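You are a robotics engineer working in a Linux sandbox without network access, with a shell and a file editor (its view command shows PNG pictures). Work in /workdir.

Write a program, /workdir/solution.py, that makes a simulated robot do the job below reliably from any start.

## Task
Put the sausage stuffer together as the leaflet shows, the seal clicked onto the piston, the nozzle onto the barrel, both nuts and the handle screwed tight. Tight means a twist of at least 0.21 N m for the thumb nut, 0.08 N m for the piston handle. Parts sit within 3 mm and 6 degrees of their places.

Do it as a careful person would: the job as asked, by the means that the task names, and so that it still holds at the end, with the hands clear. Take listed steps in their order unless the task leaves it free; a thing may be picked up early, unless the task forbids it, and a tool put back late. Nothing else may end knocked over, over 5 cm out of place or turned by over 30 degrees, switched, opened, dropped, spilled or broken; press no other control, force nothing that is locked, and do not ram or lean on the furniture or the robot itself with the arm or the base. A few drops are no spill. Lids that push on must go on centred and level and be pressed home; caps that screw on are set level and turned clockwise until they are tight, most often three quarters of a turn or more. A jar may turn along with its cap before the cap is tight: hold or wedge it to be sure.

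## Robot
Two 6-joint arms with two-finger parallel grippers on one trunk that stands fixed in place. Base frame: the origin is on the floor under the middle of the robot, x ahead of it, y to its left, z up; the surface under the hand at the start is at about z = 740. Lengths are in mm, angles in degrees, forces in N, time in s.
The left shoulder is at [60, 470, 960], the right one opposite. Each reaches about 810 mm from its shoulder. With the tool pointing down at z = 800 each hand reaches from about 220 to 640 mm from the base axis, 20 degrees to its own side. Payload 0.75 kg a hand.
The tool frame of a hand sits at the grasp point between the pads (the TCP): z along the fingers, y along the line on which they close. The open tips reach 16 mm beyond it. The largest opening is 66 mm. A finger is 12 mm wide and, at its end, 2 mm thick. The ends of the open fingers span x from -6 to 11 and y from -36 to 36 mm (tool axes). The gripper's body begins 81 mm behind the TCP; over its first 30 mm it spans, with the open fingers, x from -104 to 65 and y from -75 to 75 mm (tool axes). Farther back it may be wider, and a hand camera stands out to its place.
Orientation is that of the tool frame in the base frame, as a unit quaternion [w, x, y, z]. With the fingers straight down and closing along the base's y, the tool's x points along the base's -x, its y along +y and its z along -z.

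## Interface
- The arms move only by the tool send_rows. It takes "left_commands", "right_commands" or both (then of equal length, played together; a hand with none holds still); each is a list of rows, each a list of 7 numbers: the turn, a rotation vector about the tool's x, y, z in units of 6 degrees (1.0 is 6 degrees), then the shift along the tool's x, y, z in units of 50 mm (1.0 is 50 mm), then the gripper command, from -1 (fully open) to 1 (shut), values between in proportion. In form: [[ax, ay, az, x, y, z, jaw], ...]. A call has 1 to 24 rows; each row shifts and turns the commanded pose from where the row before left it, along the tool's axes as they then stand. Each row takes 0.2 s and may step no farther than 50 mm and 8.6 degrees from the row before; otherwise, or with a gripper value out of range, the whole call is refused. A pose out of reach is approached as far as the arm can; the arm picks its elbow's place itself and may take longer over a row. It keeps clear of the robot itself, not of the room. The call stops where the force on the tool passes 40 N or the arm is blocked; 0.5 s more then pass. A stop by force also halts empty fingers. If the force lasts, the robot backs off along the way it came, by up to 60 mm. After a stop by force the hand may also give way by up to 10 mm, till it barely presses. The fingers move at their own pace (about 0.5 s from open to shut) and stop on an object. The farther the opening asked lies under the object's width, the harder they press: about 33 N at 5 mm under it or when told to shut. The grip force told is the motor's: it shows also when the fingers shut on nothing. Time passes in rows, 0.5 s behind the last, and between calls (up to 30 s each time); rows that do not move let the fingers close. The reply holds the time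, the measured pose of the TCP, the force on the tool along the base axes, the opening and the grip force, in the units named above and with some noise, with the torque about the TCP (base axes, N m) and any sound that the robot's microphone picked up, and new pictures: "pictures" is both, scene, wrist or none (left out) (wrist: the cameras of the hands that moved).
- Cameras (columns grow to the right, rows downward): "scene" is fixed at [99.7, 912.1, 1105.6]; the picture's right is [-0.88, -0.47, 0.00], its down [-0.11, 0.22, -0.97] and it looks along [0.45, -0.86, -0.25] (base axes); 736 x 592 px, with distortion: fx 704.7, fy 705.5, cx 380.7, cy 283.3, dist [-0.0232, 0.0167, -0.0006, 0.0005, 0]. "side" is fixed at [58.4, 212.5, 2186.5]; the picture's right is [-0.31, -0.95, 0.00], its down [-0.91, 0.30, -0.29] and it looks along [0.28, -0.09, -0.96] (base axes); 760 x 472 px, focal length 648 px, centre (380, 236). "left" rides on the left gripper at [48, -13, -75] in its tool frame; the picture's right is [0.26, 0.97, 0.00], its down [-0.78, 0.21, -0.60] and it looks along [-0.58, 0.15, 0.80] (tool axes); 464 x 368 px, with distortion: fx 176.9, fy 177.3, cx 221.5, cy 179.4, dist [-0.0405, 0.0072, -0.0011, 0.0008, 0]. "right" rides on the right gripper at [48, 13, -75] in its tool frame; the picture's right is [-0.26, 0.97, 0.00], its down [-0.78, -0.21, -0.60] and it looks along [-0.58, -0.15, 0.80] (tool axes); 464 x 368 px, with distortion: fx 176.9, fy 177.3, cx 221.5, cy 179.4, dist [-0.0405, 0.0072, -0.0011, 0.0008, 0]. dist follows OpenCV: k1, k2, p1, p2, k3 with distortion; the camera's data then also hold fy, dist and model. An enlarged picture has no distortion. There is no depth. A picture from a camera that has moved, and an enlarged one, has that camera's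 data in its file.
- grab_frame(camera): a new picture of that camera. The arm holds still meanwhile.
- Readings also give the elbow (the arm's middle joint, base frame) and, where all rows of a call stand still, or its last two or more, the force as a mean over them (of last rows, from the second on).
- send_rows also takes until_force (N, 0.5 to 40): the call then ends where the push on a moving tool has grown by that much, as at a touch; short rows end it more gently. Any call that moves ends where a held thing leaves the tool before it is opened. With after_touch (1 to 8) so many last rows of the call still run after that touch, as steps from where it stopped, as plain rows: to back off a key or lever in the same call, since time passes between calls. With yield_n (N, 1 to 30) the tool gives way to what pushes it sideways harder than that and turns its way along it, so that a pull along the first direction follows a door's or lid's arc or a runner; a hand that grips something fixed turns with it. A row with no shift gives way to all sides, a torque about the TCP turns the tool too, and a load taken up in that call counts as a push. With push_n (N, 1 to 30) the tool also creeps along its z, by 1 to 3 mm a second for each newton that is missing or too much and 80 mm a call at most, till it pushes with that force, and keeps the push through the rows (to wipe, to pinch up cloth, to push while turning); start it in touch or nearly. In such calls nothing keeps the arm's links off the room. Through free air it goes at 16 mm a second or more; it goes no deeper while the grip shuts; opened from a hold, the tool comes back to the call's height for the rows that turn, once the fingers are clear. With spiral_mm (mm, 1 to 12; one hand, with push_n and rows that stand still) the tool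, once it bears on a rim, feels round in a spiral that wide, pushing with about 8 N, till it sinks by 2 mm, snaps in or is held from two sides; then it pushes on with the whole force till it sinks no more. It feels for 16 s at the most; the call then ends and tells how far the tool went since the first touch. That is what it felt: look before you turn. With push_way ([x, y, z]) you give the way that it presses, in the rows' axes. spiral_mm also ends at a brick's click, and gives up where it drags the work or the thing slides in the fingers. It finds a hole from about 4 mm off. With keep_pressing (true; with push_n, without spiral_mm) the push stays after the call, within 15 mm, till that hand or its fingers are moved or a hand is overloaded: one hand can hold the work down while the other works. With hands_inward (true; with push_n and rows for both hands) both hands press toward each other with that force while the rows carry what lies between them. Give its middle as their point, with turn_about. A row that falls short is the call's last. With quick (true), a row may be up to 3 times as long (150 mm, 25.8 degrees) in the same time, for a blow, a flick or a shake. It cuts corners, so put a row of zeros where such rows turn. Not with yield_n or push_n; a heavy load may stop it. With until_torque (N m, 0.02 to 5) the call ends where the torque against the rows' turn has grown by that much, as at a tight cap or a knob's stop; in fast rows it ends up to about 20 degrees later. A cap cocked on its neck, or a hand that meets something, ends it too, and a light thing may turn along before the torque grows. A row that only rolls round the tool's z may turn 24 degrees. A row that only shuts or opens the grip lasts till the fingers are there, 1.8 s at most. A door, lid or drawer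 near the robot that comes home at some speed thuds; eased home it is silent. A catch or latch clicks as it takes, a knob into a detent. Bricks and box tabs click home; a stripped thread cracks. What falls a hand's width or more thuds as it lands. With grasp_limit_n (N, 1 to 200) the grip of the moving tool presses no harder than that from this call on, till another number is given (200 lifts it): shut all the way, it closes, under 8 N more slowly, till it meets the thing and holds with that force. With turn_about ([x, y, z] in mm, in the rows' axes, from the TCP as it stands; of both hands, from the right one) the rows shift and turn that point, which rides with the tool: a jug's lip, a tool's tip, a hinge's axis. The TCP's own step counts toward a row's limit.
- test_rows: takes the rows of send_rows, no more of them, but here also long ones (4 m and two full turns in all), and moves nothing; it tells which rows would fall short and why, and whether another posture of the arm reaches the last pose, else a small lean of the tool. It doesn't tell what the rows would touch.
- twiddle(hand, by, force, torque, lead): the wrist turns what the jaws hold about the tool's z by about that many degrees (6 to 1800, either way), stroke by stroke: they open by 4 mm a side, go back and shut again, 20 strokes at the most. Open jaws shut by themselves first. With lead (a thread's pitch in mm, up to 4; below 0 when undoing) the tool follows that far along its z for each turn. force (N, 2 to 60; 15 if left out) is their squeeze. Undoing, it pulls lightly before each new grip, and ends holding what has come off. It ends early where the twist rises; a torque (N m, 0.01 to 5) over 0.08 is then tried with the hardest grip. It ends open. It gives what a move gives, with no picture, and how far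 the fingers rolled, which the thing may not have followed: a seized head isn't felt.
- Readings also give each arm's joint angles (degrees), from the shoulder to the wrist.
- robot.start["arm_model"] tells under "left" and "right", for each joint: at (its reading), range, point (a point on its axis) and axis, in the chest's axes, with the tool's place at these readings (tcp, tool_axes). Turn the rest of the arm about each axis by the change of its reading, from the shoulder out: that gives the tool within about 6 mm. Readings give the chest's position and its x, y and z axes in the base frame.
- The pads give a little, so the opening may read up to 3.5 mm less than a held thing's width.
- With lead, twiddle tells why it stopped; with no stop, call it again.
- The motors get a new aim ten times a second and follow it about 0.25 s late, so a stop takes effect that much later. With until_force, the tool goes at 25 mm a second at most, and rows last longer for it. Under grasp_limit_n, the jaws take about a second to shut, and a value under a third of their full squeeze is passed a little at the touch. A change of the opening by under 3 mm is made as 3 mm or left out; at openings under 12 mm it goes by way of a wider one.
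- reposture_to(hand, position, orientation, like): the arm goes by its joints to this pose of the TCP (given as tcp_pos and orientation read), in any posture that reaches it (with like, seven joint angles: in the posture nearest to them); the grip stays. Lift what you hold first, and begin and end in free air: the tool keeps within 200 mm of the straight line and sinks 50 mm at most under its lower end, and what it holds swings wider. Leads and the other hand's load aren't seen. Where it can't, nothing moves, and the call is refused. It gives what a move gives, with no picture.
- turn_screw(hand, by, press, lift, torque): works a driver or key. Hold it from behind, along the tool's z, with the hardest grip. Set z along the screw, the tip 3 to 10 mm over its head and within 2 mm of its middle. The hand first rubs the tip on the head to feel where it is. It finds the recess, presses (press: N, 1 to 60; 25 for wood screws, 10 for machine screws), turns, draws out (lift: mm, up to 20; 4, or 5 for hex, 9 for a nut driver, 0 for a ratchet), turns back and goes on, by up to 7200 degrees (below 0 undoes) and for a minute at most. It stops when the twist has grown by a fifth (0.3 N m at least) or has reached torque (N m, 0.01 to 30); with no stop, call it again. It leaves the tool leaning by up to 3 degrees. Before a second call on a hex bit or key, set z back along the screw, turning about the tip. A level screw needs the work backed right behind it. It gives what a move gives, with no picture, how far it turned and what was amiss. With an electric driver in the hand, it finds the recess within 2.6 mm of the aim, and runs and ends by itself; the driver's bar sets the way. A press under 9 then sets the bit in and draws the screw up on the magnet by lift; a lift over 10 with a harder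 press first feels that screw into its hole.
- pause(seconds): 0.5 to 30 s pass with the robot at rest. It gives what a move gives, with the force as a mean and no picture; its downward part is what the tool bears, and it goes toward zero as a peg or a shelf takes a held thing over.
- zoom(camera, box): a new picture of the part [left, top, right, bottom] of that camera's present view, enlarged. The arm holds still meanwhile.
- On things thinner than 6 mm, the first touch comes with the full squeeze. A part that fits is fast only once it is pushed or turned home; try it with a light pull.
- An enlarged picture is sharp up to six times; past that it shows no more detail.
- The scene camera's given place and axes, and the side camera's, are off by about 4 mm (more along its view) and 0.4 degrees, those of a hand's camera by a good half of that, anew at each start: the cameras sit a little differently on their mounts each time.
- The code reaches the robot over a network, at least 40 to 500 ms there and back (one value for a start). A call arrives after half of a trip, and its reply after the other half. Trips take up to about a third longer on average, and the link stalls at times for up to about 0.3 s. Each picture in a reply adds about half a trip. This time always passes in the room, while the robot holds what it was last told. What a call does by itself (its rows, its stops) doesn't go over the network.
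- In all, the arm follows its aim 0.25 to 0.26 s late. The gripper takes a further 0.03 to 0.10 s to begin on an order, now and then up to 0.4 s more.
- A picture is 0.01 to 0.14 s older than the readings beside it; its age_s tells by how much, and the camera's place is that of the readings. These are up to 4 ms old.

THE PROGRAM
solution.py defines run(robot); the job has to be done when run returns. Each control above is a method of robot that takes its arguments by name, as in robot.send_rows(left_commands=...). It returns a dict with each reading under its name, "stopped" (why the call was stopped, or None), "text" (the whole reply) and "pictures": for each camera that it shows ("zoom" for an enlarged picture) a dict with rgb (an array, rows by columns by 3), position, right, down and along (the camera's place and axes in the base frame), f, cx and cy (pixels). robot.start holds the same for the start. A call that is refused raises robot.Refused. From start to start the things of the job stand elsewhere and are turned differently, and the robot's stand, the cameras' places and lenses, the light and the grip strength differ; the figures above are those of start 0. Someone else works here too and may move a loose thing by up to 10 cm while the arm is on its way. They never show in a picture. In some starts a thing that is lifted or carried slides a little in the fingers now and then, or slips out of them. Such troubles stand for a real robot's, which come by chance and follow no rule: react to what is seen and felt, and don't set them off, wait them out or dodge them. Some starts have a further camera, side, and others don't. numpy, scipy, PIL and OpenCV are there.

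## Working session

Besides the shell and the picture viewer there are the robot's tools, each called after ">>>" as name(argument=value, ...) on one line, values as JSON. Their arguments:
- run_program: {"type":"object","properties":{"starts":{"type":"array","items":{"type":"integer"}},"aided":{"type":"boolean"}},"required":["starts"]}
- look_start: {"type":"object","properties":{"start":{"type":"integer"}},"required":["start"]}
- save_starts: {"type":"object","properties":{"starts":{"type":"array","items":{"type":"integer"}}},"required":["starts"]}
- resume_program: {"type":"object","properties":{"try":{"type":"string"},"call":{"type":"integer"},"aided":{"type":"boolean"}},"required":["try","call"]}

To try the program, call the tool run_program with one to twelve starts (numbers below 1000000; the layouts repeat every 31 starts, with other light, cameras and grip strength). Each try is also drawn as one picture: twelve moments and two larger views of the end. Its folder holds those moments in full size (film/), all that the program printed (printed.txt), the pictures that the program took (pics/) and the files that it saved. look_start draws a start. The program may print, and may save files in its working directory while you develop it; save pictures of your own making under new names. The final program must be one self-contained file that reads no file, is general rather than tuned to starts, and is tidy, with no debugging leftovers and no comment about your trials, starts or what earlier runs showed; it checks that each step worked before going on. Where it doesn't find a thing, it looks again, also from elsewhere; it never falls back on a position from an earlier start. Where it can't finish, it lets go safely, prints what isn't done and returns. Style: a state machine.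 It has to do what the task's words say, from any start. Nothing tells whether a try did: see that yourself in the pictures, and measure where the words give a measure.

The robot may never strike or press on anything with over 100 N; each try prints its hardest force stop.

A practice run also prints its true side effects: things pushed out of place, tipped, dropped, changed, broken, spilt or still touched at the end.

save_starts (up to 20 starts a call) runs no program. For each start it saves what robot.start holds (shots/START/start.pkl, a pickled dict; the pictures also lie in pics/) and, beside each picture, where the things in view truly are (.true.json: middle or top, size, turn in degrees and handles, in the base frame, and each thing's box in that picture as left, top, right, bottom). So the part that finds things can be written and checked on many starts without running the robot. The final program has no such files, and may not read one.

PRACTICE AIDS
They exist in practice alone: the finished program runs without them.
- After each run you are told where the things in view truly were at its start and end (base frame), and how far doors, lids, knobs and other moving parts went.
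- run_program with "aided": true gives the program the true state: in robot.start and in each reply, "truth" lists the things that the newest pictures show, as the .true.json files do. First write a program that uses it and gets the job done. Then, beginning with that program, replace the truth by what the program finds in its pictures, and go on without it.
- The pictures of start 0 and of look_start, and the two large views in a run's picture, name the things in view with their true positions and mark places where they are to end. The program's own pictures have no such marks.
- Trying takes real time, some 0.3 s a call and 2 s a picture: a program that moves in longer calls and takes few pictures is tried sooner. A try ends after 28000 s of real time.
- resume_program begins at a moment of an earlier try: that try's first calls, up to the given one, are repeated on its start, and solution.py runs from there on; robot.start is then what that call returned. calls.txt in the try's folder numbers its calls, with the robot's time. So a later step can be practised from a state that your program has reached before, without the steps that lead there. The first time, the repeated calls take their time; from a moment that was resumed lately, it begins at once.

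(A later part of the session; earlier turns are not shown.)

```bash
cd /workdir; cat src/plan.py src/drag.py
```

```text
from route import *

# ------------------------------------------------- grasps, rests and joints

Grasp = namedtuple("Grasp", "pose width opening cost")
Rest = namedtuple("Rest", "pose period")
Joint = namedtuple("Joint", "target seats out entry precision span mating")
Move = namedtuple("Move", "cost hand grasp way")


def pinch(p, camera_side, lean=0.0, depth=0.0):
    """The tool frame whose pads meet at p, `depth` beyond the TCP."""
    return tool_frame(p, camera_side, lean) @ shift(-1.5 - 0.11 * depth, 0, -depth)


def nip(p, camera_side, lean):
    """The tool frame whose fingertips have their lowest corner at p."""
    return tool_frame(p, camera_side, lean) @ shift(-TIP_X - 8 * np.sign(lean), 0, -TIP_Z)


def post_grasps(y):
    return [Grasp(pinch((0, y, 64), side, lean, 6), 16, 34, 0) for side in range(0, 360, 15) for lean in (55, 68, -50)]


# The grasps, in a part's own frame, in which it can be fitted.
GRASPS = {
    "barrel": [Grasp(rz(around) @ pinch((39.5, 0, BARREL_TOP - 10), side, lean), 3, 26, (lean / 30) ** 2)
               for around in range(0, 360, 15) for side in (90, -90) for lean in range(-45, 46, 15)],
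    "nozzle": [Grasp(rx(roll) @ pinch((47, 0, 0), side, sign * lean, depth), 18.5, 40,
                     (roll / 25) ** 2 + ((lean - 20) / 40) ** 2 + (depth - 5) / 5)
               for side, sign in ((0, 1), (180, -1)) for roll in range(-30, 31, 15)
               for lean in range(-15, 61, 15) for depth in (5, 10)],
    "seal": [Grasp(rz(around) @ nip((32.9, -2 * np.sign(side * lean), 5), side, lean), 7, 24, 0)
             for around in range(0, 360, 20) for side in (90, -90) for lean in (54, -44)],
    "piston": [Grasp(pinch((0, 0, 160), side, lean, 3), 16, 40, (lean / 45) ** 2)
               for side in range(0, 360, 20) for lean in (0, 20, 40, 60, 75, -20, -40)],
    "bridge": [Grasp(nip((0, y, 2.5), side, lean), 34, 56, (lean / 25) ** 2 + (y / 20) ** 2)
               for y in (0, 20, -20) for side in (90, -90) for lean in range(-30, 46, 15)],
    "nut": [Grasp(tool_frame((0, 0, 20), side), 28.5, opening, cost)
            for side in range(30, 360, 60) for opening, cost in ((48, 0), (38, 1.5))],
    "handle": [Grasp(tool_frame((0, 0, 24), side), 26, opening, cost)
               for side in (0, 180) for opening, cost in ((46, 0), (36, 1.5))],
}
# Further grasps, good for moving a part to another place or onto another side.
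SPARE_GRASPS = {
    "barrel": [], "nozzle": [], "bridge": [],
    "seal": [Grasp(rz(around) @ nip((32.9, 0, 3), side, lean), 7, 24, 0)
             for around in range(0, 360, 30) for side in (90, -90) for lean in (0, 25)],
    "piston": [Grasp(pinch((0, 0, z), side, lean, 8), 16, 36, 1)
               for z in (60, 110) for side in range(0, 360, 20) for lean in (40, 60, 80, -40, -60)],
    "nut": [Grasp(pinch((0, 0, z), side, lean, 11), width, 44, cost + abs(12.5 - z) / 3)
            for first, width, cost in ((30, 28.5, 0), (0, 31.5, 1)) for side in range(first, 360, 60)
            for z in (15, 12.5, 9.5) for lean in range(-180, 180, 15)],
    "handle": [Grasp(pinch((0, 0, 17), side, lean, 6), 26, 44, (lean / 50) ** 2)
               for side in (0, 180) for lean in (20, 40, 55, -20, -40)]
    + [Grasp(shift(x, 0, 20) @ rx(roll) @ pinch((0, 0, 0), side, lean, depth), 17, opening, 1.5 + (depth > 9))
       for x in (28, -28) for roll in range(-180, 180, 15) for side in (0, 180) for lean in (0, 30, -30)
       for depth, opening in ((8, 34), (13, 24))],
}
PRESS_GAP = 6.0
SEAL_PRESSES = [Grasp(nip((0, 0, 12 + PRESS_GAP), side, lean), 64, 64, 0)
                for side in range(0, 360, 10) for lean in (54, -48)]

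# How a part can lie on a level surface, the usual way first, and the turn after which it looks the same.
RESTS = {
    "base": [Rest(np.eye(4), 360)],
    "tray": [Rest(rz(105), 180)],
    "barrel": [Rest(np.eye(4), 360), *[Rest(shift(-55, 0, 41.3) @ ry(88.7) @ rz(roll), 360) for roll in (66, -66)],
               Rest(shift(z=BARREL_TOP) @ rx(180), 360)],
    "nozzle": [Rest(shift(-50, 0, 17.5) @ ry(5.8), 360), Rest(shift(-50, 0, 20), 360)],
    "seal": [Rest(np.eye(4), 1)],
    "piston": [Rest(np.eye(4), 60), Rest(shift(-80, 0, 37.5) @ ry(100), 360)],
    "bridge": [Rest(np.eye(4), 180)],
    "nut": [Rest(np.eye(4), 60), Rest(shift(-12, 0, 14) @ ry(90), 360), Rest(shift(z=19.7) @ rx(180), 60)],
    "handle": [Rest(np.eye(4), 180), Rest(shift(0, 20, 13) @ rx(90), 360), Rest(shift(z=30) @ rx(180), 180)],
}


def turned(seat, step):
    return [seat @ rz(angle) for angle in range(0, 360, step)]


# Where each part belongs: its seats in the target, the way out of them, how far out it first meets
# the target, how well it has to be lined up there, the size of the view for that, and what it may touch.
JOINTS = {
    "barrel": Joint("base", [shift(z=CUP_FLOOR)], UP, 33, (0.4, 0.4, 0.8, 0.4, 0.4, 0.6), 70, ["base"]),
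    "nozzle": Joint("barrel", [shift(COLLAR_X, 0, OUTLET_Z) @ rx(roll) for roll in range(-75, 76, 15)],
                    heading(0), 19, (0.6, 0.3, 0.3, 99, 0.6, 0.6), 55, ["base", "barrel"]),
    "seal": Joint("piston", turned(shift(z=17), 20), UP, 170, (1, 1, 1.5, 1.5, 1.5, 99), 55, ["piston"]),
    "piston": Joint("barrel", turned(shift(z=4), 15), UP, 106, (0.5, 0.5, 1, 0.5, 0.5, 99), 55, ["barrel", "base"]),
    "bridge": Joint("base", turned(shift(z=POST_SHOULDER), 180), UP, 57, (0.5, 0.5, 1, 0.5, 0.5, 0.4), 95,
                    ["base", "piston"]),
    "nut": Joint("base", [seat for y in (POST_Y, -POST_Y) for seat in turned(shift(0, y, NUT_SEAT), 20)],
                 UP, 8, (0.3, 0.3, 0.6, 1, 1, 99), 35, ["base", "bridge"]),
    "handle": Joint("piston", turned(shift(z=ROD_TOP), 20), UP, 9, (0.3, 0.3, 0.6, 1, 1, 99), 50, ["piston"]),
}
NUTS = ("first nut", "second nut")
LOOSE_PARTS = ("barrel", "nozzle", "seal", "piston", "bridge", *NUTS, "handle")
HOVER, BACK_OFF, RELAY_COST = 16.0, 45.0, 6.0
GRIPPER_CORNERS = np.array([(x, y, z) for x, half, z in ((-5, 8, 16), (10, 8, 16), (-23, 76, -76), (23, 76, -76),
                                                         (-100, 24, -100), (65, 20, -76)) for y in (half, -half)])


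def is_mounted(world, name):
    return name in world.parts and world.parents[name] == JOINTS[kind_of(name)].target


def free_seats(world, name):
    joint = JOINTS[kind_of(name)]
    taken = [world.locals[nut][:3, 3] for nut in NUTS if name in NUTS and nut != name and is_mounted(world, nut)]
    return [seat for seat in joint.seats if all(np.linalg.norm(seat[:3, 3] - p) > 30 for p in taken)]


def rank(T):
    """0 for a part that is the right way up, 1 on its side, 2 upside down."""
    return round(tilt_of(T) / 90)


class Planner:
    """Chooses hands, grasps and places, for the world as it stands or as it might."""

    def __init__(self, world):
        self.world = world
        self.rooms = {hand: Room(world, hand, other_arm=False, table_weight=4) for hand in SIDE}

    def effort(self, hand, poses):
        """The strain of poses of a hand, and more for those like one that it has lately failed to get to."""
        cost = strain(self.world.postures(hand, poses))
        for T in [T for failed, T in self.world.dead_ends if failed == hand]:
            off = poses - T
            cost = cost + 5 * ((np.linalg.norm(off[..., :3, 3], axis=-1) < 150)
                               & (np.linalg.norm(off[..., :3, :3], axis=(-1, -2)) < 0.55))
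        return cost

    def clearance(self, hand, poses, opening, load=(), mating=(), least=40.0, floor=1.0):
        for T, q in zip(poses, self.world.postures(hand, poses)):
            if least > floor:
                least = min(least, self.rooms[hand].clearance(q, opening, load, [*mating, "table"], T, floor))
        return least

    def choose(self, name, ways, grasps, mating=(), hands=tuple(SIDE), extra=0.0, back_off=BACK_OFF):
        """The easiest move of a part, or None. Each way lists the poses that the part has to take."""
        world, at, ways, options = self.world, self.world.pose(name), np.array(ways), []
        if not len(ways):
            return None
        grasps = [g for g in grasps if apply(at @ g.pose, GRIPPER_CORNERS)[:, 2].min() > TABLE]
        G = np.array([g.pose for g in grasps]).reshape(-1, 1, 4, 4)
        approach = at @ G @ [shift(z=-back) for back in (0, back_off / 2, back_off)]
        for hand in hands:
            taking = self.effort(hand, approach).max(1)
            usable = np.flatnonzero(np.isfinite(taking))
            costs = self.effort(hand, ways @ G[usable, None]).max(2, initial=0) + extra
            for g, row in zip(usable, costs + taking[usable, None]):
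                options += [(row[w] + grasps[g].cost, hand, g, w) for w in np.argsort(row)[:12] if np.isfinite(row[w])]
        spare, best, group = {}, None, world.group(name)
        for cost, hand, g, w in sorted(options)[:2000]:
            if best is not None and cost > best.cost - 0.4:
                break
            grasp = grasps[g]
            if (hand, g) not in spare:
                spare[hand, g] = self.clearance(hand, approach[g], grasp.opening)
            if spare[hand, g] > 1:
                load = [(part, inv(grasp.pose) @ local) for part, local in group]
                least = self.clearance(hand, ways[w, ::-1] @ grasp.pose, grasp.width + 7, load, mating, spare[hand, g])
                cost += (max(9 - least, 0) / 4) ** 2
                if least > 1 and (best is None or cost < best.cost):
                    best = Move(cost, hand, grasp, ways[w])
        return best

    def take(self, name, grasps, hands=tuple(SIDE), back_off=BACK_OFF):
        """The easiest way of merely taking hold of a part, or None."""
        return self.choose(name, np.zeros((1, 0, 4, 4)), grasps, hands=hands, back_off=back_off)

    def onward(self, hand, ways, mating=(), extra=0.0):
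        """The easiest of some ways for the part that a hand holds, or None."""
        load, opening = self.world.group(hand), self.world.openings[hand] + 7
        held = next(local for part, local in load if self.world.parents[part] == hand)
        costs, options = self.effort(hand, ways @ inv(held)).max(1) + extra, []
        for w in np.argsort(costs)[:min(60, np.isfinite(costs).sum())]:
            if not options or costs[w] < min(options)[0]:
                least = self.clearance(hand, ways[w, ::-1] @ inv(held), opening, load, mating, floor=-2)
                options += [(costs[w] + (max(9 - least, 0) / 4) ** 2, w)] if least > -2 else []
        return ways[min(options)[1]] if options else None

    def ways_in(self, name):
        joint = JOINTS[kind_of(name)]
        steps = np.linspace(joint.entry + HOVER, 0, 2 + joint.entry // 60)
        target = self.world.pose(joint.target)
        return np.array([[target @ frame(x * joint.out) @ seat for x in steps] for seat in free_seats(self.world, name)])

    def direct(self, name):
        """The move that brings a part from where it lies into its seat, or None."""
        return self.choose(name, self.ways_in(name), GRASPS[kind_of(name)], JOINTS[kind_of(name)].mating)

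    def spots(self, name, count=6000, any_way_up=False):
        """Free places on the table and the trays for a part: upright, or on its side if it is upside down now."""
        world, kind, scatter = self.world, kind_of(name), np.random.default_rng(0)
        low, high = work_area(world)
        rests = np.array([rest.pose for rest in RESTS[kind][:2 if any_way_up or rank(world.pose(name)) == 2 else 1]
                          if kind != "nozzle" or tilt_of(rest.pose)])
        places = twists(scatter.uniform((max(low[0], 215), low[1], 0, 0, 0, -180), (*high, 0, 0, 0, 180), (count, 6)))
        places[:, 2, 3] = np.minimum(floor_height(world, places[:, :3, 3]), TRAY_FLOOR)
        poses = places @ rests[np.arange(count) % len(rests)]
        X = scatter.permutation(PART_POINTS[kind])[:30] @ poses[:, :3, :3].transpose(0, 2, 1) + poses[:, None, :3, 3]
        X[..., 2] = np.minimum(X[..., 2], TABLE + 9)
        room = self.rooms["left"].gaps(X.reshape(-1, 3), ["table", *[part for part, _ in world.group(name)]])
        inside = ((X[..., :2] > low) & (X[..., :2] < high)).all((1, 2))
        return poses[inside & (room.reshape(count, -1).min(1) > 10)]

    def put_aside(self, name, spots, extra, grasps=None, hands=tuple(SIDE)):
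        """The easiest move of a part to one of the spots, each with an extra cost."""
        reach = [np.maximum(np.linalg.norm(spots[:, :3, 3] - shoulder(hand), axis=1),
                            np.linalg.norm(self.world.pose(name)[:3, 3] - shoulder(hand))) for hand in hands]
        guess = extra + (np.maximum(np.min(reach, 0) - 630, 0) / 50) ** 2 + 1000 * (np.min(reach, 0) > 790)
        order = np.argsort(guess)[:min(250, np.isfinite(extra).sum())]
        ways = np.stack([shift(z=30) @ spots[order], spots[order]], 1)
        grasps = grasps or GRASPS[kind_of(name)] + SPARE_GRASPS[kind_of(name)]
        return self.choose(name, ways, grasps, hands=hands, extra=extra[order])

    def prospects(self, name, poses):
        """For each pose of a part: about how hard it is to fit from there, and how remote it is otherwise."""
        world, grasps = self.world, GRASPS[kind_of(name)]
        G, onward, remote = np.array([g.pose for g in grasps]), [], []
        ranks = np.array([rank(T) for T in poses])
        for hand in SIDE:
            giving = strain(world.postures(hand, self.ways_in(name) @ G[:, None, None])).max(2).min(1)
            giving += [g.cost for g in grasps]
            best = np.argsort(giving)[:24]
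            onward.append((strain(world.postures(hand, poses[:, None] @ G[best])) + giving[best]).min(1))
            remote.append(giving.min() + np.maximum(np.linalg.norm(poses[:, :3, 3] - shoulder(hand), axis=1), 450) / 15)
        return np.where(ranks == 0, np.min(onward, 0), np.inf), np.min(remote, 0) + 30 * ranks

    def moves(self, name, relays=3, aside=None, spots=None):
        """The moves that bring a part into its seat, by way of other places if need be; none if there is no way.
        With `aside`, the planner of the world in which the first move is made, that one is to one of `spots`."""
        direct = None if aside else self.direct(name)
        found = [[direct]] if direct else []
        if relays and (not direct or direct.cost > RELAY_COST + 4):
            spots = self.spots(name) if spots is None else spots
            onward, remote = self.prospects(name, np.r_[spots, [self.world.pose(name)]])
            nearer = np.where((remote < remote[-1] - 4) | bool(aside), remote, np.inf)
            for extra, further in [(onward[:-1], 0)] * 4 + [(nearer[:-1], relays - 1)] * 2 * (not direct and relays > 1):
                move = (aside or self).put_aside(name, spots, extra)
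                if move:
                    off = np.linalg.norm(spots - move.way[-1], axis=(1, 2))
                    rest = Planner(self.world.imagine(name, move.way[-1])).moves(name, further)
                    if rest:
                        found.append([move._replace(cost=move.cost - extra[off.argmin()] + RELAY_COST), *rest])
                        break
                    extra[off < 30] = np.inf
                else:
                    extra[:] = np.inf
        return min(found, key=lambda moves: sum(move.cost for move in moves), default=[])
from plan import *

# ------------------------------------------------------- placing the base

Drag = namedtuple("Drag", "move post blockers")
DRAG_COST, DRAG_STEP, DRAG_STEPS = 4.0, 15.0, 12
PIVOT_ARM = 160.0   # drawn sideways by a post, the base turns about a point this far from that post
BASE_RIM = np.concatenate([oblong(62.5, 100, 19.5, 3), *[[(x, y), (-x, -y)] for x, y in
                           ((62.5, 0), (62.5, 40), (62.5, -40), (0, 100))]]) @ [1, 1j]


class Chart:
    """Distances to the things in a room, at one height, for points given as complex numbers."""

    def __init__(self, room, height, only=None, ignore=()):
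        x, y = np.meshgrid(np.arange(0, 800, 5.0), np.arange(-500, 500, 5.0), indexing="ij")
        ignore = [*ignore, *[name for name in room.names if only is not None and name not in only]]
        self.grid = room.gaps(np.c_[x.ravel(), y.ravel(), np.full(x.size, height)], ignore).reshape(x.shape)

    def __call__(self, z):
        i, j = np.rint(z.real / 5).astype(int), np.rint(z.imag / 5).astype(int) + 100
        return self.grid[np.clip(i, 0, len(self.grid) - 1), np.clip(j, 0, self.grid.shape[1] - 1)]


def level_pose(middle, facing):
    return shift(middle.real, middle.imag, TABLE) @ rz(np.degrees(np.angle(facing)))


def dragged(middle, facing, post, step):
    """The base's middle and facing (complex) after a post at `post` along its y was moved by a small step."""
    moved = middle + 1j * post * facing + step
    facing = facing * np.exp(-1j * np.sign(post) * (step / facing).real / PIVOT_ARM)
    return moved - 1j * post * facing, facing


class Siting:
    """Finds where the base should stand for the arms to reach all of it, and how to drag it there."""

    def __init__(self, world):
        self.world, self.planner = world, Planner(world)
        self.todo = [name for name in LOOSE_PARTS if not is_mounted(world, name)]
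        room, B = self.planner.rooms["left"], world.pose("base")
        self.start = complex(*B[:2, 3]), complex(*B[:2, 0])
        fixed = ["table", *[name for name, _ in world.group("base")]]
        self.small = [name for name in self.todo if kind_of(name) in ("nut", "handle")]
        self.walls = Chart(room, TABLE + 9, ignore=fixed + self.small)
        self.walls.grid = np.minimum(self.walls.grid, np.arange(0, 800, 5.0)[:, None] - work_area(world)[0][0] + 15)
        self.movable = {name: Chart(room, TABLE + 9, only=[name]) for name in self.small}
        self.headroom = Chart(room, TABLE + CUP_FLOOR + OUTLET_Z, ignore=fixed + ["barrel", "nozzle"])
        self.takers = {name: [hand for hand in SIDE if self.planner.take(name, GRASPS[kind_of(name)], [hand])]
                       for name in self.small}

    def rim(self, chart, middle, facing):
        return chart(middle[..., None] + facing[..., None] * BASE_RIM).min(-1)

    def overhead(self, hand, z, height):
        """The strain of an upright tool over points."""
        T = np.tile(np.eye(4), (len(z), 1, 1))
        outward = z - complex(*shoulder(hand)[:2])
        T[:, 0, 3], T[:, 2, 3] = abs(outward), height
        return strain(self.world.postures(hand, frame(shoulder(hand) * [1, 1, 0]) @ rz(-45 * SIDE[hand]) @ T
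                                          @ tool_frame((0, 0, 0), 180)))

    def screw_cost(self, name, z, height):
        return np.min([self.overhead(hand, z, height) + RELAY_COST * (hand not in self.takers[name])
                       for hand in SIDE], 0)

    def rough_cost(self, middle, facing):
        """About how hard the rest of the job would be with the base there."""
        cost = sum((np.maximum(abs(middle - complex(*shoulder(hand)[:2])) - 640, 0) / 35) ** 2 for hand in SIDE)
        if "handle" in self.todo:
            cost += self.screw_cost("handle", middle, TABLE + 250)
        nuts = [nut for nut in NUTS if nut in self.todo]
        cost += np.min([sum((self.screw_cost(nut, middle + 1j * y * facing, TABLE + 210) for nut, y in zip(nuts, posts)),
                            np.zeros(len(middle))) for posts in ((POST_Y, -POST_Y), (-POST_Y, POST_Y))], 0)
        if "nozzle" in self.todo:
            line = middle[:, None] + facing[:, None] * np.array([80, 105, 130, 160, 190])
            cost += (np.maximum(28 - (self.headroom(line) + [0, 0, -4, 4, 6]).min(1), 0) / 3.5) ** 2
            cost += (np.maximum(abs(line[:, 2] - complex(*shoulder("left")[:2])) - 620, 0) / 35) ** 2
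        return cost

    def candidates(self):
        """Ways of up to three drags: rough cost, end pose, and the first drag's post, step and length."""
        middle, facing = (np.array([z]) for z in self.start)
        least = min(7.0, self.rim(self.walls, middle, facing)[0] - 1)
        spent, first, hit = np.zeros(1), np.zeros((1, 3), complex), np.zeros((1, len(self.small)), bool)
        found = [(self.rough_cost(middle, facing), spent, middle, facing, first)]
        posts, steps = (a.ravel() for a in np.meshgrid([POST_Y, -POST_Y], DRAG_STEP * np.exp(np.arange(24) * 1j * np.pi / 12)))
        for depth in range(3):
            k, j = np.divmod(np.arange(len(middle) * len(posts)), len(posts))
            m, f, h, reached = middle[k], facing[k], hit[k], []
            for n in range(1, DRAG_STEPS + 1):
                m, f = dragged(m, f, posts[j], steps[j])
                arms = np.min([abs(m + 1j * posts[j] * f - complex(*shoulder(hand)[:2])) for hand in SIDE], 0)
                ok = (self.rim(self.walls, m, f) > least) & (arms < 700)
                m, f, k, j, h = m[ok], f[ok], k[ok], j[ok], h[ok]
                for i, name in enumerate(self.small):
                    h[:, i] |= self.rim(self.movable[name], m, f) < 12
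                cost = spent[k] + DRAG_COST + n * 0.12 + RELAY_COST * (h.sum(1) - hit[k].sum(1))
                how = first[k] if depth else np.c_[posts[j], steps[j], np.full(len(j), n)]
                reached.append((cost, m, f, how, h.copy()))
            spent, middle, facing, first, hit = (np.concatenate(column) for column in zip(*reached))
            order = np.argsort(spent)
            cells = np.rint(np.c_[middle.real / 10, middle.imag / 10, np.angle(facing) / 0.17]) @ [1, 1e3, 1e6]
            keep = order[np.unique(cells[order], return_index=True)[1]]
            cost = spent[keep] + self.rough_cost(middle[keep], facing[keep])
            found.append((cost, spent[keep], middle[keep], facing[keep], first[keep]))
            keep = keep[np.argsort(np.minimum(cost, spent[keep] + 25) + RANDOM.uniform(0, 12, len(keep)))[:400]]
            spent, middle, facing, first, hit = spent[keep], middle[keep], facing[keep], first[keep], hit[keep]
        return [np.concatenate(column) for column in zip(*found)]

    def true_cost(self, B, limit):
        """The cost of fitting all the rest with the base at B; endless if it is over the limit."""
        world, total = self.world.imagine("base", B), 0.0
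        for name in self.todo:
            joint, seat = JOINTS[kind_of(name)], free_seats(world, name)[0]
            if name != "seal":
                moves = Planner(world).moves(name, 3 if name in self.small or rank(world.pose(name)) else 0)
                total += sum(move.cost for move in moves)
                if total > limit or not moves:
                    return np.inf
                ends = [world.pose(joint.target) @ seat for seat in free_seats(world, name)]
                seat = free_seats(world, name)[np.argmin([gap(T, moves[-1].way[-1])[0] for T in ends])]
            world = world.imagine(name, seat, joint.target)
        return total

    def drag(self, post, step, count):
        """A drag with its hand and grasp and the small parts that lie in its way, or None."""
        track = [self.start]
        for _ in range(count):
            track.append(dragged(*track[-1], post, step))
        middle, facing = np.array(track[1:]).T
        blockers = [name for name in self.small if self.rim(self.movable[name], middle, facing).min() < 12]
        world = self.world
        for name in blockers:
            world = world.imagine(name, shift(z=-1000))
        way = [level_pose(*pose) for pose in track[1:]]
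        aim = shift(step.real * 4, step.imag * 4) @ way[-1]
        grasps = [g._replace(cost=RANDOM.uniform(0, 1)) for g in post_grasps(post)
                  if apply(aim @ g.pose, GRIPPER_CORNERS)[:, 0].min() > 195]
        move = Planner(world).choose("base", [way], grasps, TRAYS)
        return move and Drag(move, post, blockers)

    def plan(self):
        """The base's best place and the first drag towards it (None if it is there)."""
        rough, spent, middle, facing, first = self.candidates()
        best, tried, drags = (np.inf, None, None), [], {}
        for k in [0, *np.argsort(rough)[:4000]]:
            if len(tried) > (8 if best[1] is not None else 40) or spent[k] > best[0]:
                break
            if not np.isfinite(rough[k]) or any(abs(middle[k] - m) + 90 * abs(facing[k] - f) < 35 for m, f in tried):
                continue
            how = first[k][0].real, first[k][1], int(first[k][2].real)
            if k and how not in drags:
                drags[how] = self.drag(*how) if len(drags) < 60 else None
            if not k or drags[how]:
                tried.append((middle[k], facing[k]))
                cost = spent[k] + (drags[how].move.cost / 2 if k else 0)
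                cost += self.true_cost(level_pose(middle[k], facing[k]), best[0] - cost)
                if cost < best[0]:
                    best = cost, level_pose(middle[k], facing[k]), drags.get(how)
        return best
```

```bash
cd /workdir; cat src/fitting.py src/world.py
```

```text
from hands import *

# ------------------------------------------------------ fitting and screwing

Screw = namedtuple("Screw", "landmark caught grip period rise opening squeeze press snug tight")
# The part that it is seen against, the height at which its thread has caught, the TCP's height over the thread's
# mouth, the turn between two grips, how far the fingers rise to turn back, their opening, their squeeze and push (N),
# the growth in twist that ends a stroke, and the twist to read when tight, the wrist's friction included (N m).
SCREWS = {"nut": Screw("base", 6, 22, 60, 0, 44, 15, 0, 0.15, 0.45),
          "handle": Screw("bridge", 3.5, 24, 180, 26, 46, HARDEST, 10, 0.1, 0.24)}
PITCH, WRIST_RANGE = 1.25, 158.0


def nearest_seat(world, name):
    T = world.relative(name, JOINTS[kind_of(name)].target)[0]
    return min(JOINTS[kind_of(name)].seats, key=lambda seat: np.linalg.norm(untwist(inv(seat) @ T)))


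def misfit(world, name):
    """How far a part is out of its nearest seat and beside it (mm), and how much askew (degrees)."""
    joint, seat = JOINTS[kind_of(name)], nearest_seat(world, name)
    T = world.relative(name, joint.target)[0]
    off, askew = (T - seat)[:3, 3], untwist(inv(seat) @ T)[3:][np.array(joint.precision[3:]) < 90]
    return off @ joint.out, np.linalg.norm(cross(off, joint.out)), np.linalg.norm(askew)


def is_within(world, name, distance):
    """Whether a part is in line with its seat, and no farther out of it than that."""
    out, beside, askew = misfit(world, name)
    return -6 < out < distance and beside < 6 and askew < 7


class Insertion:
    """A held part on its way into a seat. Heights are distances out of the seat."""

    def __init__(self, hands, hand, seat):
        self.hands, self.world, self.hand, self.arm, self.seat = hands, hands.world, hand, hands.arms[hand], seat
        self.name = self.arm.holding
        self.joint = JOINTS[kind_of(self.name)]

    def place(self, height):
        return self.world.pose(self.joint.target) @ frame(height * self.joint.out) @ self.seat

    def tool(self, height, spin=0.0):
        return self.place(height) @ rz(spin) @ inv(self.world.relative(self.name, self.hand)[0])

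    @property
    def height(self):
        return (self.world.relative(self.name, self.joint.target)[0] - self.seat)[:3, 3] @ self.joint.out

    @property
    def inward(self):
        return -self.world.pose(self.joint.target)[:3, :3] @ self.joint.out

    def arrive(self):
        """Carry the part to just outside its seat, and make sure on the way that the target is still there."""
        hands, hover = self.hands, self.joint.entry + HOVER
        hands.go_near(self.hand, [shift(z=rise) @ self.tool(hover) for rise in (110, 70, 35, 0)])
        hands.check_load(self.hand)
        if not hands.measure(self.joint.target, self.hand, np.eye(4), (4, 4, 4, 9, 9, 99), free=hands.free_hands()):
            raise Trouble(f"the {self.joint.target} is not where it was")
        hands.go(self.hand, self.tool(hover))
        hands.check_load(self.hand)

    def measure(self, height, precision):
        self.world.loosen(self.name, 0.4 * np.array(CREPT), self.world.pivot(self.name))
        near = ball(self.place(height)[:3, 3], self.joint.span)
        if not self.hands.measure(self.name, self.joint.target, np.eye(4), precision, near, self.hands.free_hands()):
            raise Trouble(f"the {self.name} and the {self.joint.target} can't be seen together")

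    def line_up(self, gate, precision=None):
        """Bring the part, by sight, exactly before the place where it meets its target."""
        for gap_left in (10, 5):
            self.arm.glide(self.tool(gate + gap_left))
            self.measure(gate, precision or self.joint.precision)
        self.arm.settle(self.tool(gate + 3), 0.6, self.world.relative(self.name, self.hand)[0][:3, 3], self.inward)

    def push(self, height, force=0.0, down=0.0):
        return self.arm.push(self.tool(height), force * self.inward - down * UP, step=5)

    def enter(self, gate, precision=None):
        """Line the part up and slip it past the place where it may hang."""
        for attempt in range(4):
            self.line_up(gate, precision)
            self.push(gate - 6, 2)
            if self.height > gate - 3:
                self.push(gate - 6, 6)
            if self.height > gate - 3 and attempt:
                way = self.arm.pose[:3, :3].T @ self.inward
                self.arm.play([self.arm.aim], push_n=6, spiral_mm=3, push_way=[float(x) for x in way])
            if self.height <= gate - 3:
                self.hands.check_load(self.hand)
                if self.height <= gate - 2:
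                    return
            self.arm.push(self.tool(gate + 6))
            self.hands.check_load(self.hand)
        raise Trouble(f"the {self.name} won't go onto the {self.joint.target}")

    def sink(self, force):
        """Lower the part onto its seat, and see that it is there."""
        for harder in (1, 2.5):
            self.push(-1, harder * force)
            self.hands.check_load(self.hand)
            if self.height < 2.5:
                self.arm.push(self.arm.pose)
                return
        self.arm.push(self.tool(self.joint.entry + 6))
        raise Trouble(f"the {self.name} stops short of its seat")

    def start_thread(self):
        """Set a threaded part on its stud and give it the first turn, about the stud's axis."""
        caught = SCREWS[kind_of(self.name)].caught
        self.line_up(self.joint.entry)
        self.push(caught, 3)
        angle, path = 0, [self.arm.q]
        while angle < 280 and -SIDE[self.hand] * path[-1][5] < WRIST_RANGE - 14:
            angle += 7
            path.append(self.arm.solve(self.tool(caught, -angle), path[-1]))
        self.arm.follow(path, [3 * self.inward] * len(path))
        self.arm.push(self.arm.pose)


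class Screwing:
    """Turns a nut or the handle that sits on its stud down until it is tight."""

    def __init__(self, hands, hand, name):
        self.hands, self.world, self.hand, self.arm, self.name = hands, hands.world, hand, hands.arms[hand], name
        self.joint, self.screw = JOINTS[kind_of(name)], SCREWS[kind_of(name)]
        self.seat = nearest_seat(self.world, name)[:3, 3]

    @property
    def height(self):
        return self.world.locals[self.name][2, 3] - self.seat[2]

    @property
    def wound(self):
        """The wrist's angle, growing clockwise."""
        return -SIDE[self.hand] * self.arm.q[5]

    def upright(self, rise=0.0):
        """The tool as it is turned now, but squarely over the part."""
        T = self.world.pose(self.name)
        return frame(T[:3, 3] + (self.screw.grip + rise) * UP, swing(self.arm.pose[:3, 2], -UP) @ self.arm.pose[:3, :3])

    def advance(self, angle):
        """Take in that the part has been turned on by an angle."""
        height = max(self.height - angle * PITCH / 360, -0.5)
        T = frame(self.seat + height * UP) @ rz(yaw_of(self.world.locals[self.name]) - angle)
        self.world.put(self.name, T, (0.6, 0.6, 0.8, 1.2, 1.2, 6), self.joint.target)

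    def look(self):
        near = ball(self.world.pose(self.name)[:3, 3], 1.3 * self.joint.span)
        if not self.hands.measure(self.name, self.screw.landmark, np.eye(4), (0.8, 0.8, 0.7, 9, 9, 3), near,
                                  self.hands.free_hands()):
            raise Trouble(f"the {self.name} is not on its stud")

    def regrip(self, start, force):
        """Turn the open hand back to about the wrist's angle `start` and grip the part squarely."""
        arm, screw = self.arm, self.screw
        if screw.rise:
            arm.glide(self.upright(screw.rise))
        square = yaw_of(self.upright()) - yaw_of(self.world.pose(self.name) @ GRASPS[kind_of(self.name)][0].pose)
        arm.roll(start - self.wound + (square - start + self.wound) % screw.period)
        self.look()
        square = yaw_of(self.upright()) - yaw_of(self.world.pose(self.name) @ GRASPS[kind_of(self.name)][0].pose)
        goal = self.upright() @ rz((square + screw.period / 2) % screw.period - screw.period / 2)
        arm.glide(goal)
        arm.settle(goal, 1.0, loose=UP)
        arm.grip(force)
        if abs(arm.opening - GRASPS[kind_of(self.name)][0].width) > 5:
            arm.jaws(screw.opening)
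            raise Trouble(f"the fingers did not close on the {self.name}")

    def stroke(self, turning, press):
        """Press, turn by the given function, and let go. Returns what the function does."""
        arm, before = self.arm, self.wound
        if press:
            arm.push(arm.pose, -press * UP)
        result = turning()
        angle = self.wound - before
        arm.push(arm.pose)
        arm.jaws(self.screw.opening)
        self.advance(angle)
        return result

    def run_down(self):
        """Turn the part lightly until it bears on its seat."""
        jams, low = 0, 0
        for _ in range(int(3600 / max(self.screw.period, 250 - 70 * bool(self.screw.rise))) + 4):
            self.regrip(-WRIST_RANGE, self.screw.squeeze)
            press = max(self.screw.press * (self.height < 2), 3 * (self.height > self.screw.caught))
            low += self.height < 0.3
            free = self.stroke(lambda: self.arm.roll(WRIST_RANGE - self.wound, until_torque=self.screw.snug), press)
            jams += not free
            if (not free and self.height < 1.5) or low > 3:
                return
            if jams > 4:
                break
        raise Trouble(f"the {self.name} does not run down its thread")

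    def wrench(self):
        """Turn in small steps until the twist that is read says tight."""
        twists = [0.0]
        while len(twists) < 25 and min(twists[-2:]) < self.screw.tight:
            self.arm.roll(2.5 if twists[-1] > 0.6 * self.screw.tight else 6)
            twists.append(self.arm.torque[2])
        return min(twists[-2:]) >= self.screw.tight

    def tighten(self):
        for _ in range(3):
            self.regrip(-120, HARDEST)
            if self.stroke(self.wrench, 2 * self.screw.press):
                self.hands.withdraw(self.hand)
                self.look()
                return
        raise Trouble(f"the {self.name} does not get tight")
from see import *

# ------------------------------------------------------------- world model

CAMERA_MOUNT = {"left": frame((47.7, -12.6, -75), turn((-31.16, -24.0, 72.47))),
                "right": frame((47.7, 12.6, -75), turn((-25.66, -33.4, 100.8)))}
MID_POSTURE = np.array([40.0, 20.0, 85.0, 0.0, 70.0, 0.0])
DRIFT = np.array([0.04, 0.04, 0.06, 0.1, 0.1, 0.1])
# An arm's errors: joint offsets, their slopes, their local drift, the shoulder's pose, two link lengths.
OFFSET, SLOPE, LOCAL, ROOT, LINKS = slice(0, 6), slice(6, 12), slice(12, 18), slice(18, 24), slice(24, 26)
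ARM_SIGMA = np.r_[1.2, 1, 1, 3.5, 2.5, 2.5, 0.3, 0.4, 0.4, 0.3, 0.3, 0.1, DRIFT, 4, 4, 3, 0.6, 0.6, 0.01, 1.5, 1.5]
EXACT = (0.01,) * 6


class World:
    """A Kalman filter over a tree of frames: the arms' errors, the cameras and the parts."""

    def __init__(self):
        self.P = np.diag(np.tile(ARM_SIGMA, 2) ** 2)
        self.errors = {hand: np.zeros(len(ARM_SIGMA)) for hand in SIDE}
        self.slots = {hand + " wrist": slice(k * len(ARM_SIGMA), (k + 1) * len(ARM_SIGMA))
                      for k, hand in enumerate(SIDE)}
        self.joints, self.openings = {}, {}
        self.parents, self.locals, self.parts = {}, {}, []
        self.dead_ends = []
        for hand in SIDE:
            self.put(hand, np.eye(4), (0.4, 0.4, 0.7, 0.1, 0.1, 0.1), hand + " wrist")
            self.put(hand + " camera", CAMERA_MOUNT[hand], (2, 2, 4, 0.25, 0.25, 0.25), hand + " wrist")

    def put(self, name, local, sigmas, parent=None):
        """Set a frame anew, with the uncertainty `sigmas` in its own axes."""
        if name not in self.slots:
            self.slots[name] = slice(len(self.P), len(self.P) + 6)
            self.P = np.pad(self.P, (0, 6))
        self.parents[name], self.locals[name] = parent, local
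        self.parts = self.parts + [part for part in self.parents if kind_of(part) in MESH
                                   and part not in self.parts and self.rides_on(part, name)]
        self.P[self.slots[name]] = self.P[:, self.slots[name]] = 0
        self.loosen(name, sigmas)

    def forget(self, name):
        """A part, and all that is on it, is no longer known to be anywhere."""
        self.attach(name, None)
        self.parts = [part for part in self.parts if not self.rides_on(part, name)]

    def imagine(self, name, local, parent=None):
        """A copy for planning, with one part elsewhere."""
        other = copy.copy(self)
        other.locals, other.parents = {**self.locals, name: local}, {**self.parents, name: parent}
        other.parts = [*self.parts, *([] if name in self.parts else [name])]
        return other

    def loosen(self, name, sigmas, pivot=np.eye(4)):
        """A frame may have moved by `sigmas`, about the frame `pivot` fixed in it."""
        A = carry(inv(pivot))
        self.P[self.slots[name], self.slots[name]] += A @ np.diag(np.square(sigmas)) @ A.T

    def pivot(self, name):
        """The frame in a part about which it is apt to move: the hand that holds it, or its middle, set level."""
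        if self.parents[name] in SIDE:
            return inv(self.locals[name])
        return frame(MESH[kind_of(name)].middle * [1, 1, tilt_of(self.pose(name)) > 30], self.pose(name)[:3, :3].T)

    def loosened(self, name, sigmas):
        """A copy in which a part may have moved by `sigmas` about its pivot."""
        other = copy.copy(self)
        other.P = self.P.copy()
        other.loosen(name, sigmas, self.pivot(name))
        return other

    def spun(self, name, angle):
        """A copy in which a part has turned about its axis, without what is on it."""
        other, slot, A = self.loosened(name, EXACT), self.slots[name], carry(rz(angle))
        other.locals = {part: rz(-angle) @ T if self.parents[part] == name else T for part, T in self.locals.items()}
        other.locals[name] = self.locals[name] @ rz(angle)
        other.P[slot] = A @ other.P[slot]
        other.P[:, slot] = other.P[:, slot] @ A.T
        other.loosen(name, (0.5, 0.5, 0.2, 0.1, 0.1, 6))
        return other

    def attach(self, name, parent):
        """From now on the frame moves with another one (None: with the table)."""
        self.locals[name], J = self.relative(name, parent)
        self.parents[name] = parent
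        F = np.eye(len(self.P))
        F[self.slots[name]] = J
        self.P = F @ self.P @ F.T

    def move_joints(self, hand, q):
        if hand in self.joints:
            keep = math.exp(-0.5 * np.linalg.norm((q - self.joints[hand]) * [1, 1, 1, 0.5, 0.5, 0.3]) / 20)
            k = self.slots[hand + " wrist"].start + np.arange(LOCAL.start, LOCAL.stop)
            self.errors[hand][LOCAL] *= keep
            self.P[k] *= keep
            self.P[:, k] *= keep
            self.P[k, k] += (1 - keep ** 2) * DRIFT ** 2
        self.joints[hand] = q

    def wrist(self, hand, q, with_jacobian=False):
        """Where the tool frame truly is when the joints read q."""
        e, spread = self.errors[hand], (q - MID_POSTURE) / 60
        tool, points, axes = chain(hand, q + e[OFFSET] + e[SLOPE] * spread + e[LOCAL])
        links, root = unit(np.diff(points[1:4], axis=0)), frame(shoulder(hand))
        T = root @ twist(e[ROOT]) @ inv(root) @ frame(e[LINKS] @ links) @ tool
        if not with_jacobian:
            return T
        Rt = tool[:3, :3].T
        joints = np.vstack([Rt @ np.radians(cross(axes, tool[:3, 3] - points)).T, Rt @ axes.T])
        return T, np.c_[joints, joints * spread, joints, carry(inv(root) @ tool), np.r_[Rt @ links.T, np.zeros((3, 2))]]

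    def tool(self, hand, q):
        return self.wrist(hand, q) @ self.locals[hand]

    def solve(self, hand, T, near):
        """The joint readings near `near` at which the fingers truly have the pose T, or None."""
        q = near
        for _ in range(3):
            q = inverse(hand, T @ inv(self.tool(hand, q)) @ forward(hand, q), q)
            if q is None:
                break
        return q

    def postures(self, hand, T):
        """About the joint readings for each of many poses of the fingers."""
        e, root = self.errors[hand], frame(shoulder(hand))
        return inverses(hand, root @ inv(twist(e[ROOT])) @ inv(root) @ T) - e[OFFSET]

    def pose(self, name):
        if name is None:
            return np.eye(4)
        if name.endswith("wrist"):
            return self.wrist(name.split()[0], self.joints[name.split()[0]])
        return self.pose(self.parents[name]) @ self.locals[name]

    def locate(self, name):
        """A frame's pose, and its twist for a change of the state."""
        J = np.zeros((6, len(self.P)))
        if name is None:
            return np.eye(4), J
        if name.endswith("wrist"):
            T, J[:, self.slots[name]] = self.wrist(name.split()[0], self.joints[name.split()[0]], True)
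            return T, J
        T, J = self.locate(self.parents[name])
        J = carry(self.locals[name]) @ J
        J[:, self.slots[name]] += np.eye(6)
        return T @ self.locals[name], J

    def relative(self, name, other):
        (T, J), (S, K) = self.locate(name), self.locate(other)
        L = inv(S) @ T
        return L, J - carry(L) @ K

    def doubt(self, name, other=None, pivot=np.eye(4)):
        """The uncertainty of one frame (at `pivot`) against another."""
        J = carry(pivot) @ self.relative(name, other)[1]
        return np.sqrt(np.diag(J @ self.P @ J.T))

    def nudge(self, dx):
        for name, slot in self.slots.items():
            if name.endswith("wrist"):
                self.errors[name.split()[0]] += dx[slot]
            else:
                self.locals[name] = self.locals[name] @ twist(dx[slot])

    def update(self, name, other, measured, information, gradient=np.zeros(6), noise=np.zeros((6, 6))):
        """Take in a measured pose of one frame in another."""
        applied = np.zeros(len(self.P))
        for _ in range(3):
            T, J = self.relative(name, other)
            gain = self.P @ J.T @ np.linalg.inv(np.eye(6) + information @ (J @ self.P @ J.T + noise))
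            dx = gain @ (information @ (untwist(inv(T) @ measured) + J @ applied) + gradient)
            self.nudge(dx - applied)
            applied = dx
        self.P = self.P - gain @ information @ J @ self.P
        self.P = (self.P + self.P.T) / 2

    def rests(self, name, height, other=None, sigmas=(0.2, 0.15)):
        """Take in that a part stands level, with its origin at that height in another frame."""
        T = self.relative(name, other)[0]
        level = frame((T[0, 3], T[1, 3], height)) @ rz(yaw_of(T))
        self.update(name, other, level, np.diag([0, 0, sigmas[0] ** -2, sigmas[1] ** -2, sigmas[1] ** -2, 0]))

    def rides_on(self, name, carrier):
        return name is not None and (name == carrier or self.rides_on(self.parents.get(name), carrier))

    def footing(self, name):
        """The part at the bottom of the stack that a part is in; None if a hand holds it."""
        if name not in self.parts:
            return None
        return name if self.parents[name] is None else self.footing(self.parents[name])

    def group(self, name, carrier=None):
        """The parts that move with a frame, with their poses in it (or in `carrier`)."""
        back = inv(self.pose(carrier or name))
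        return [(part, back @ self.pose(part)) for part in self.parts if self.rides_on(part, name)]

    def meshes(self, name):
        return fingers(self.openings[name]) if name in SIDE else [(MESH[kind_of(name)], np.eye(4))]

    def screens(self, camera, without):
        """Everything that may hide something, in the camera's frame."""
        back = inv(self.pose(camera))
        found = [(mesh, back @ self.pose(name) @ local) for name in self.parts + list(SIDE)
                 if name != without and kind_of(name) != "tray" for mesh, local in self.meshes(name)]
        for hand in SIDE:
            if not camera.startswith(hand):
                points = chain(hand, self.joints[hand])[1]
                found.append((GRIPPER_MESH[hand], back @ self.pose(hand)))
                found += [(LINK_MESH, back @ frame(a, swing(UP, b - a))) for a, b in zip(points[1:3], points[2:4])]
        return found

    def expect(self, name, camera):
        """A thing's expected pose before a camera, its uncertainty, and the part of that due to the picture."""
        T, J = self.relative(name, camera)
        ray = T[:3, :3].T @ T[:3, 3]
        noise = np.diag(np.square([0.12, 0.12, 0.12, 0.1, 0.1, 0.1]))
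        noise[:3, :3] += np.outer(ray, ray) * 0.006 ** 2
        return T, J @ self.P @ J.T + noise, noise

    def fit(self, picture, camera, name):
        T, covariance, _ = self.expect(name, camera)
        return Fit(picture, self.meshes(name), T, covariance, self.screens(camera, name))

    def accept(self, camera, name, fit):
        self.update(name, camera, fit.pose, fit.information, fit.gradient, self.expect(name, camera)[2])
```

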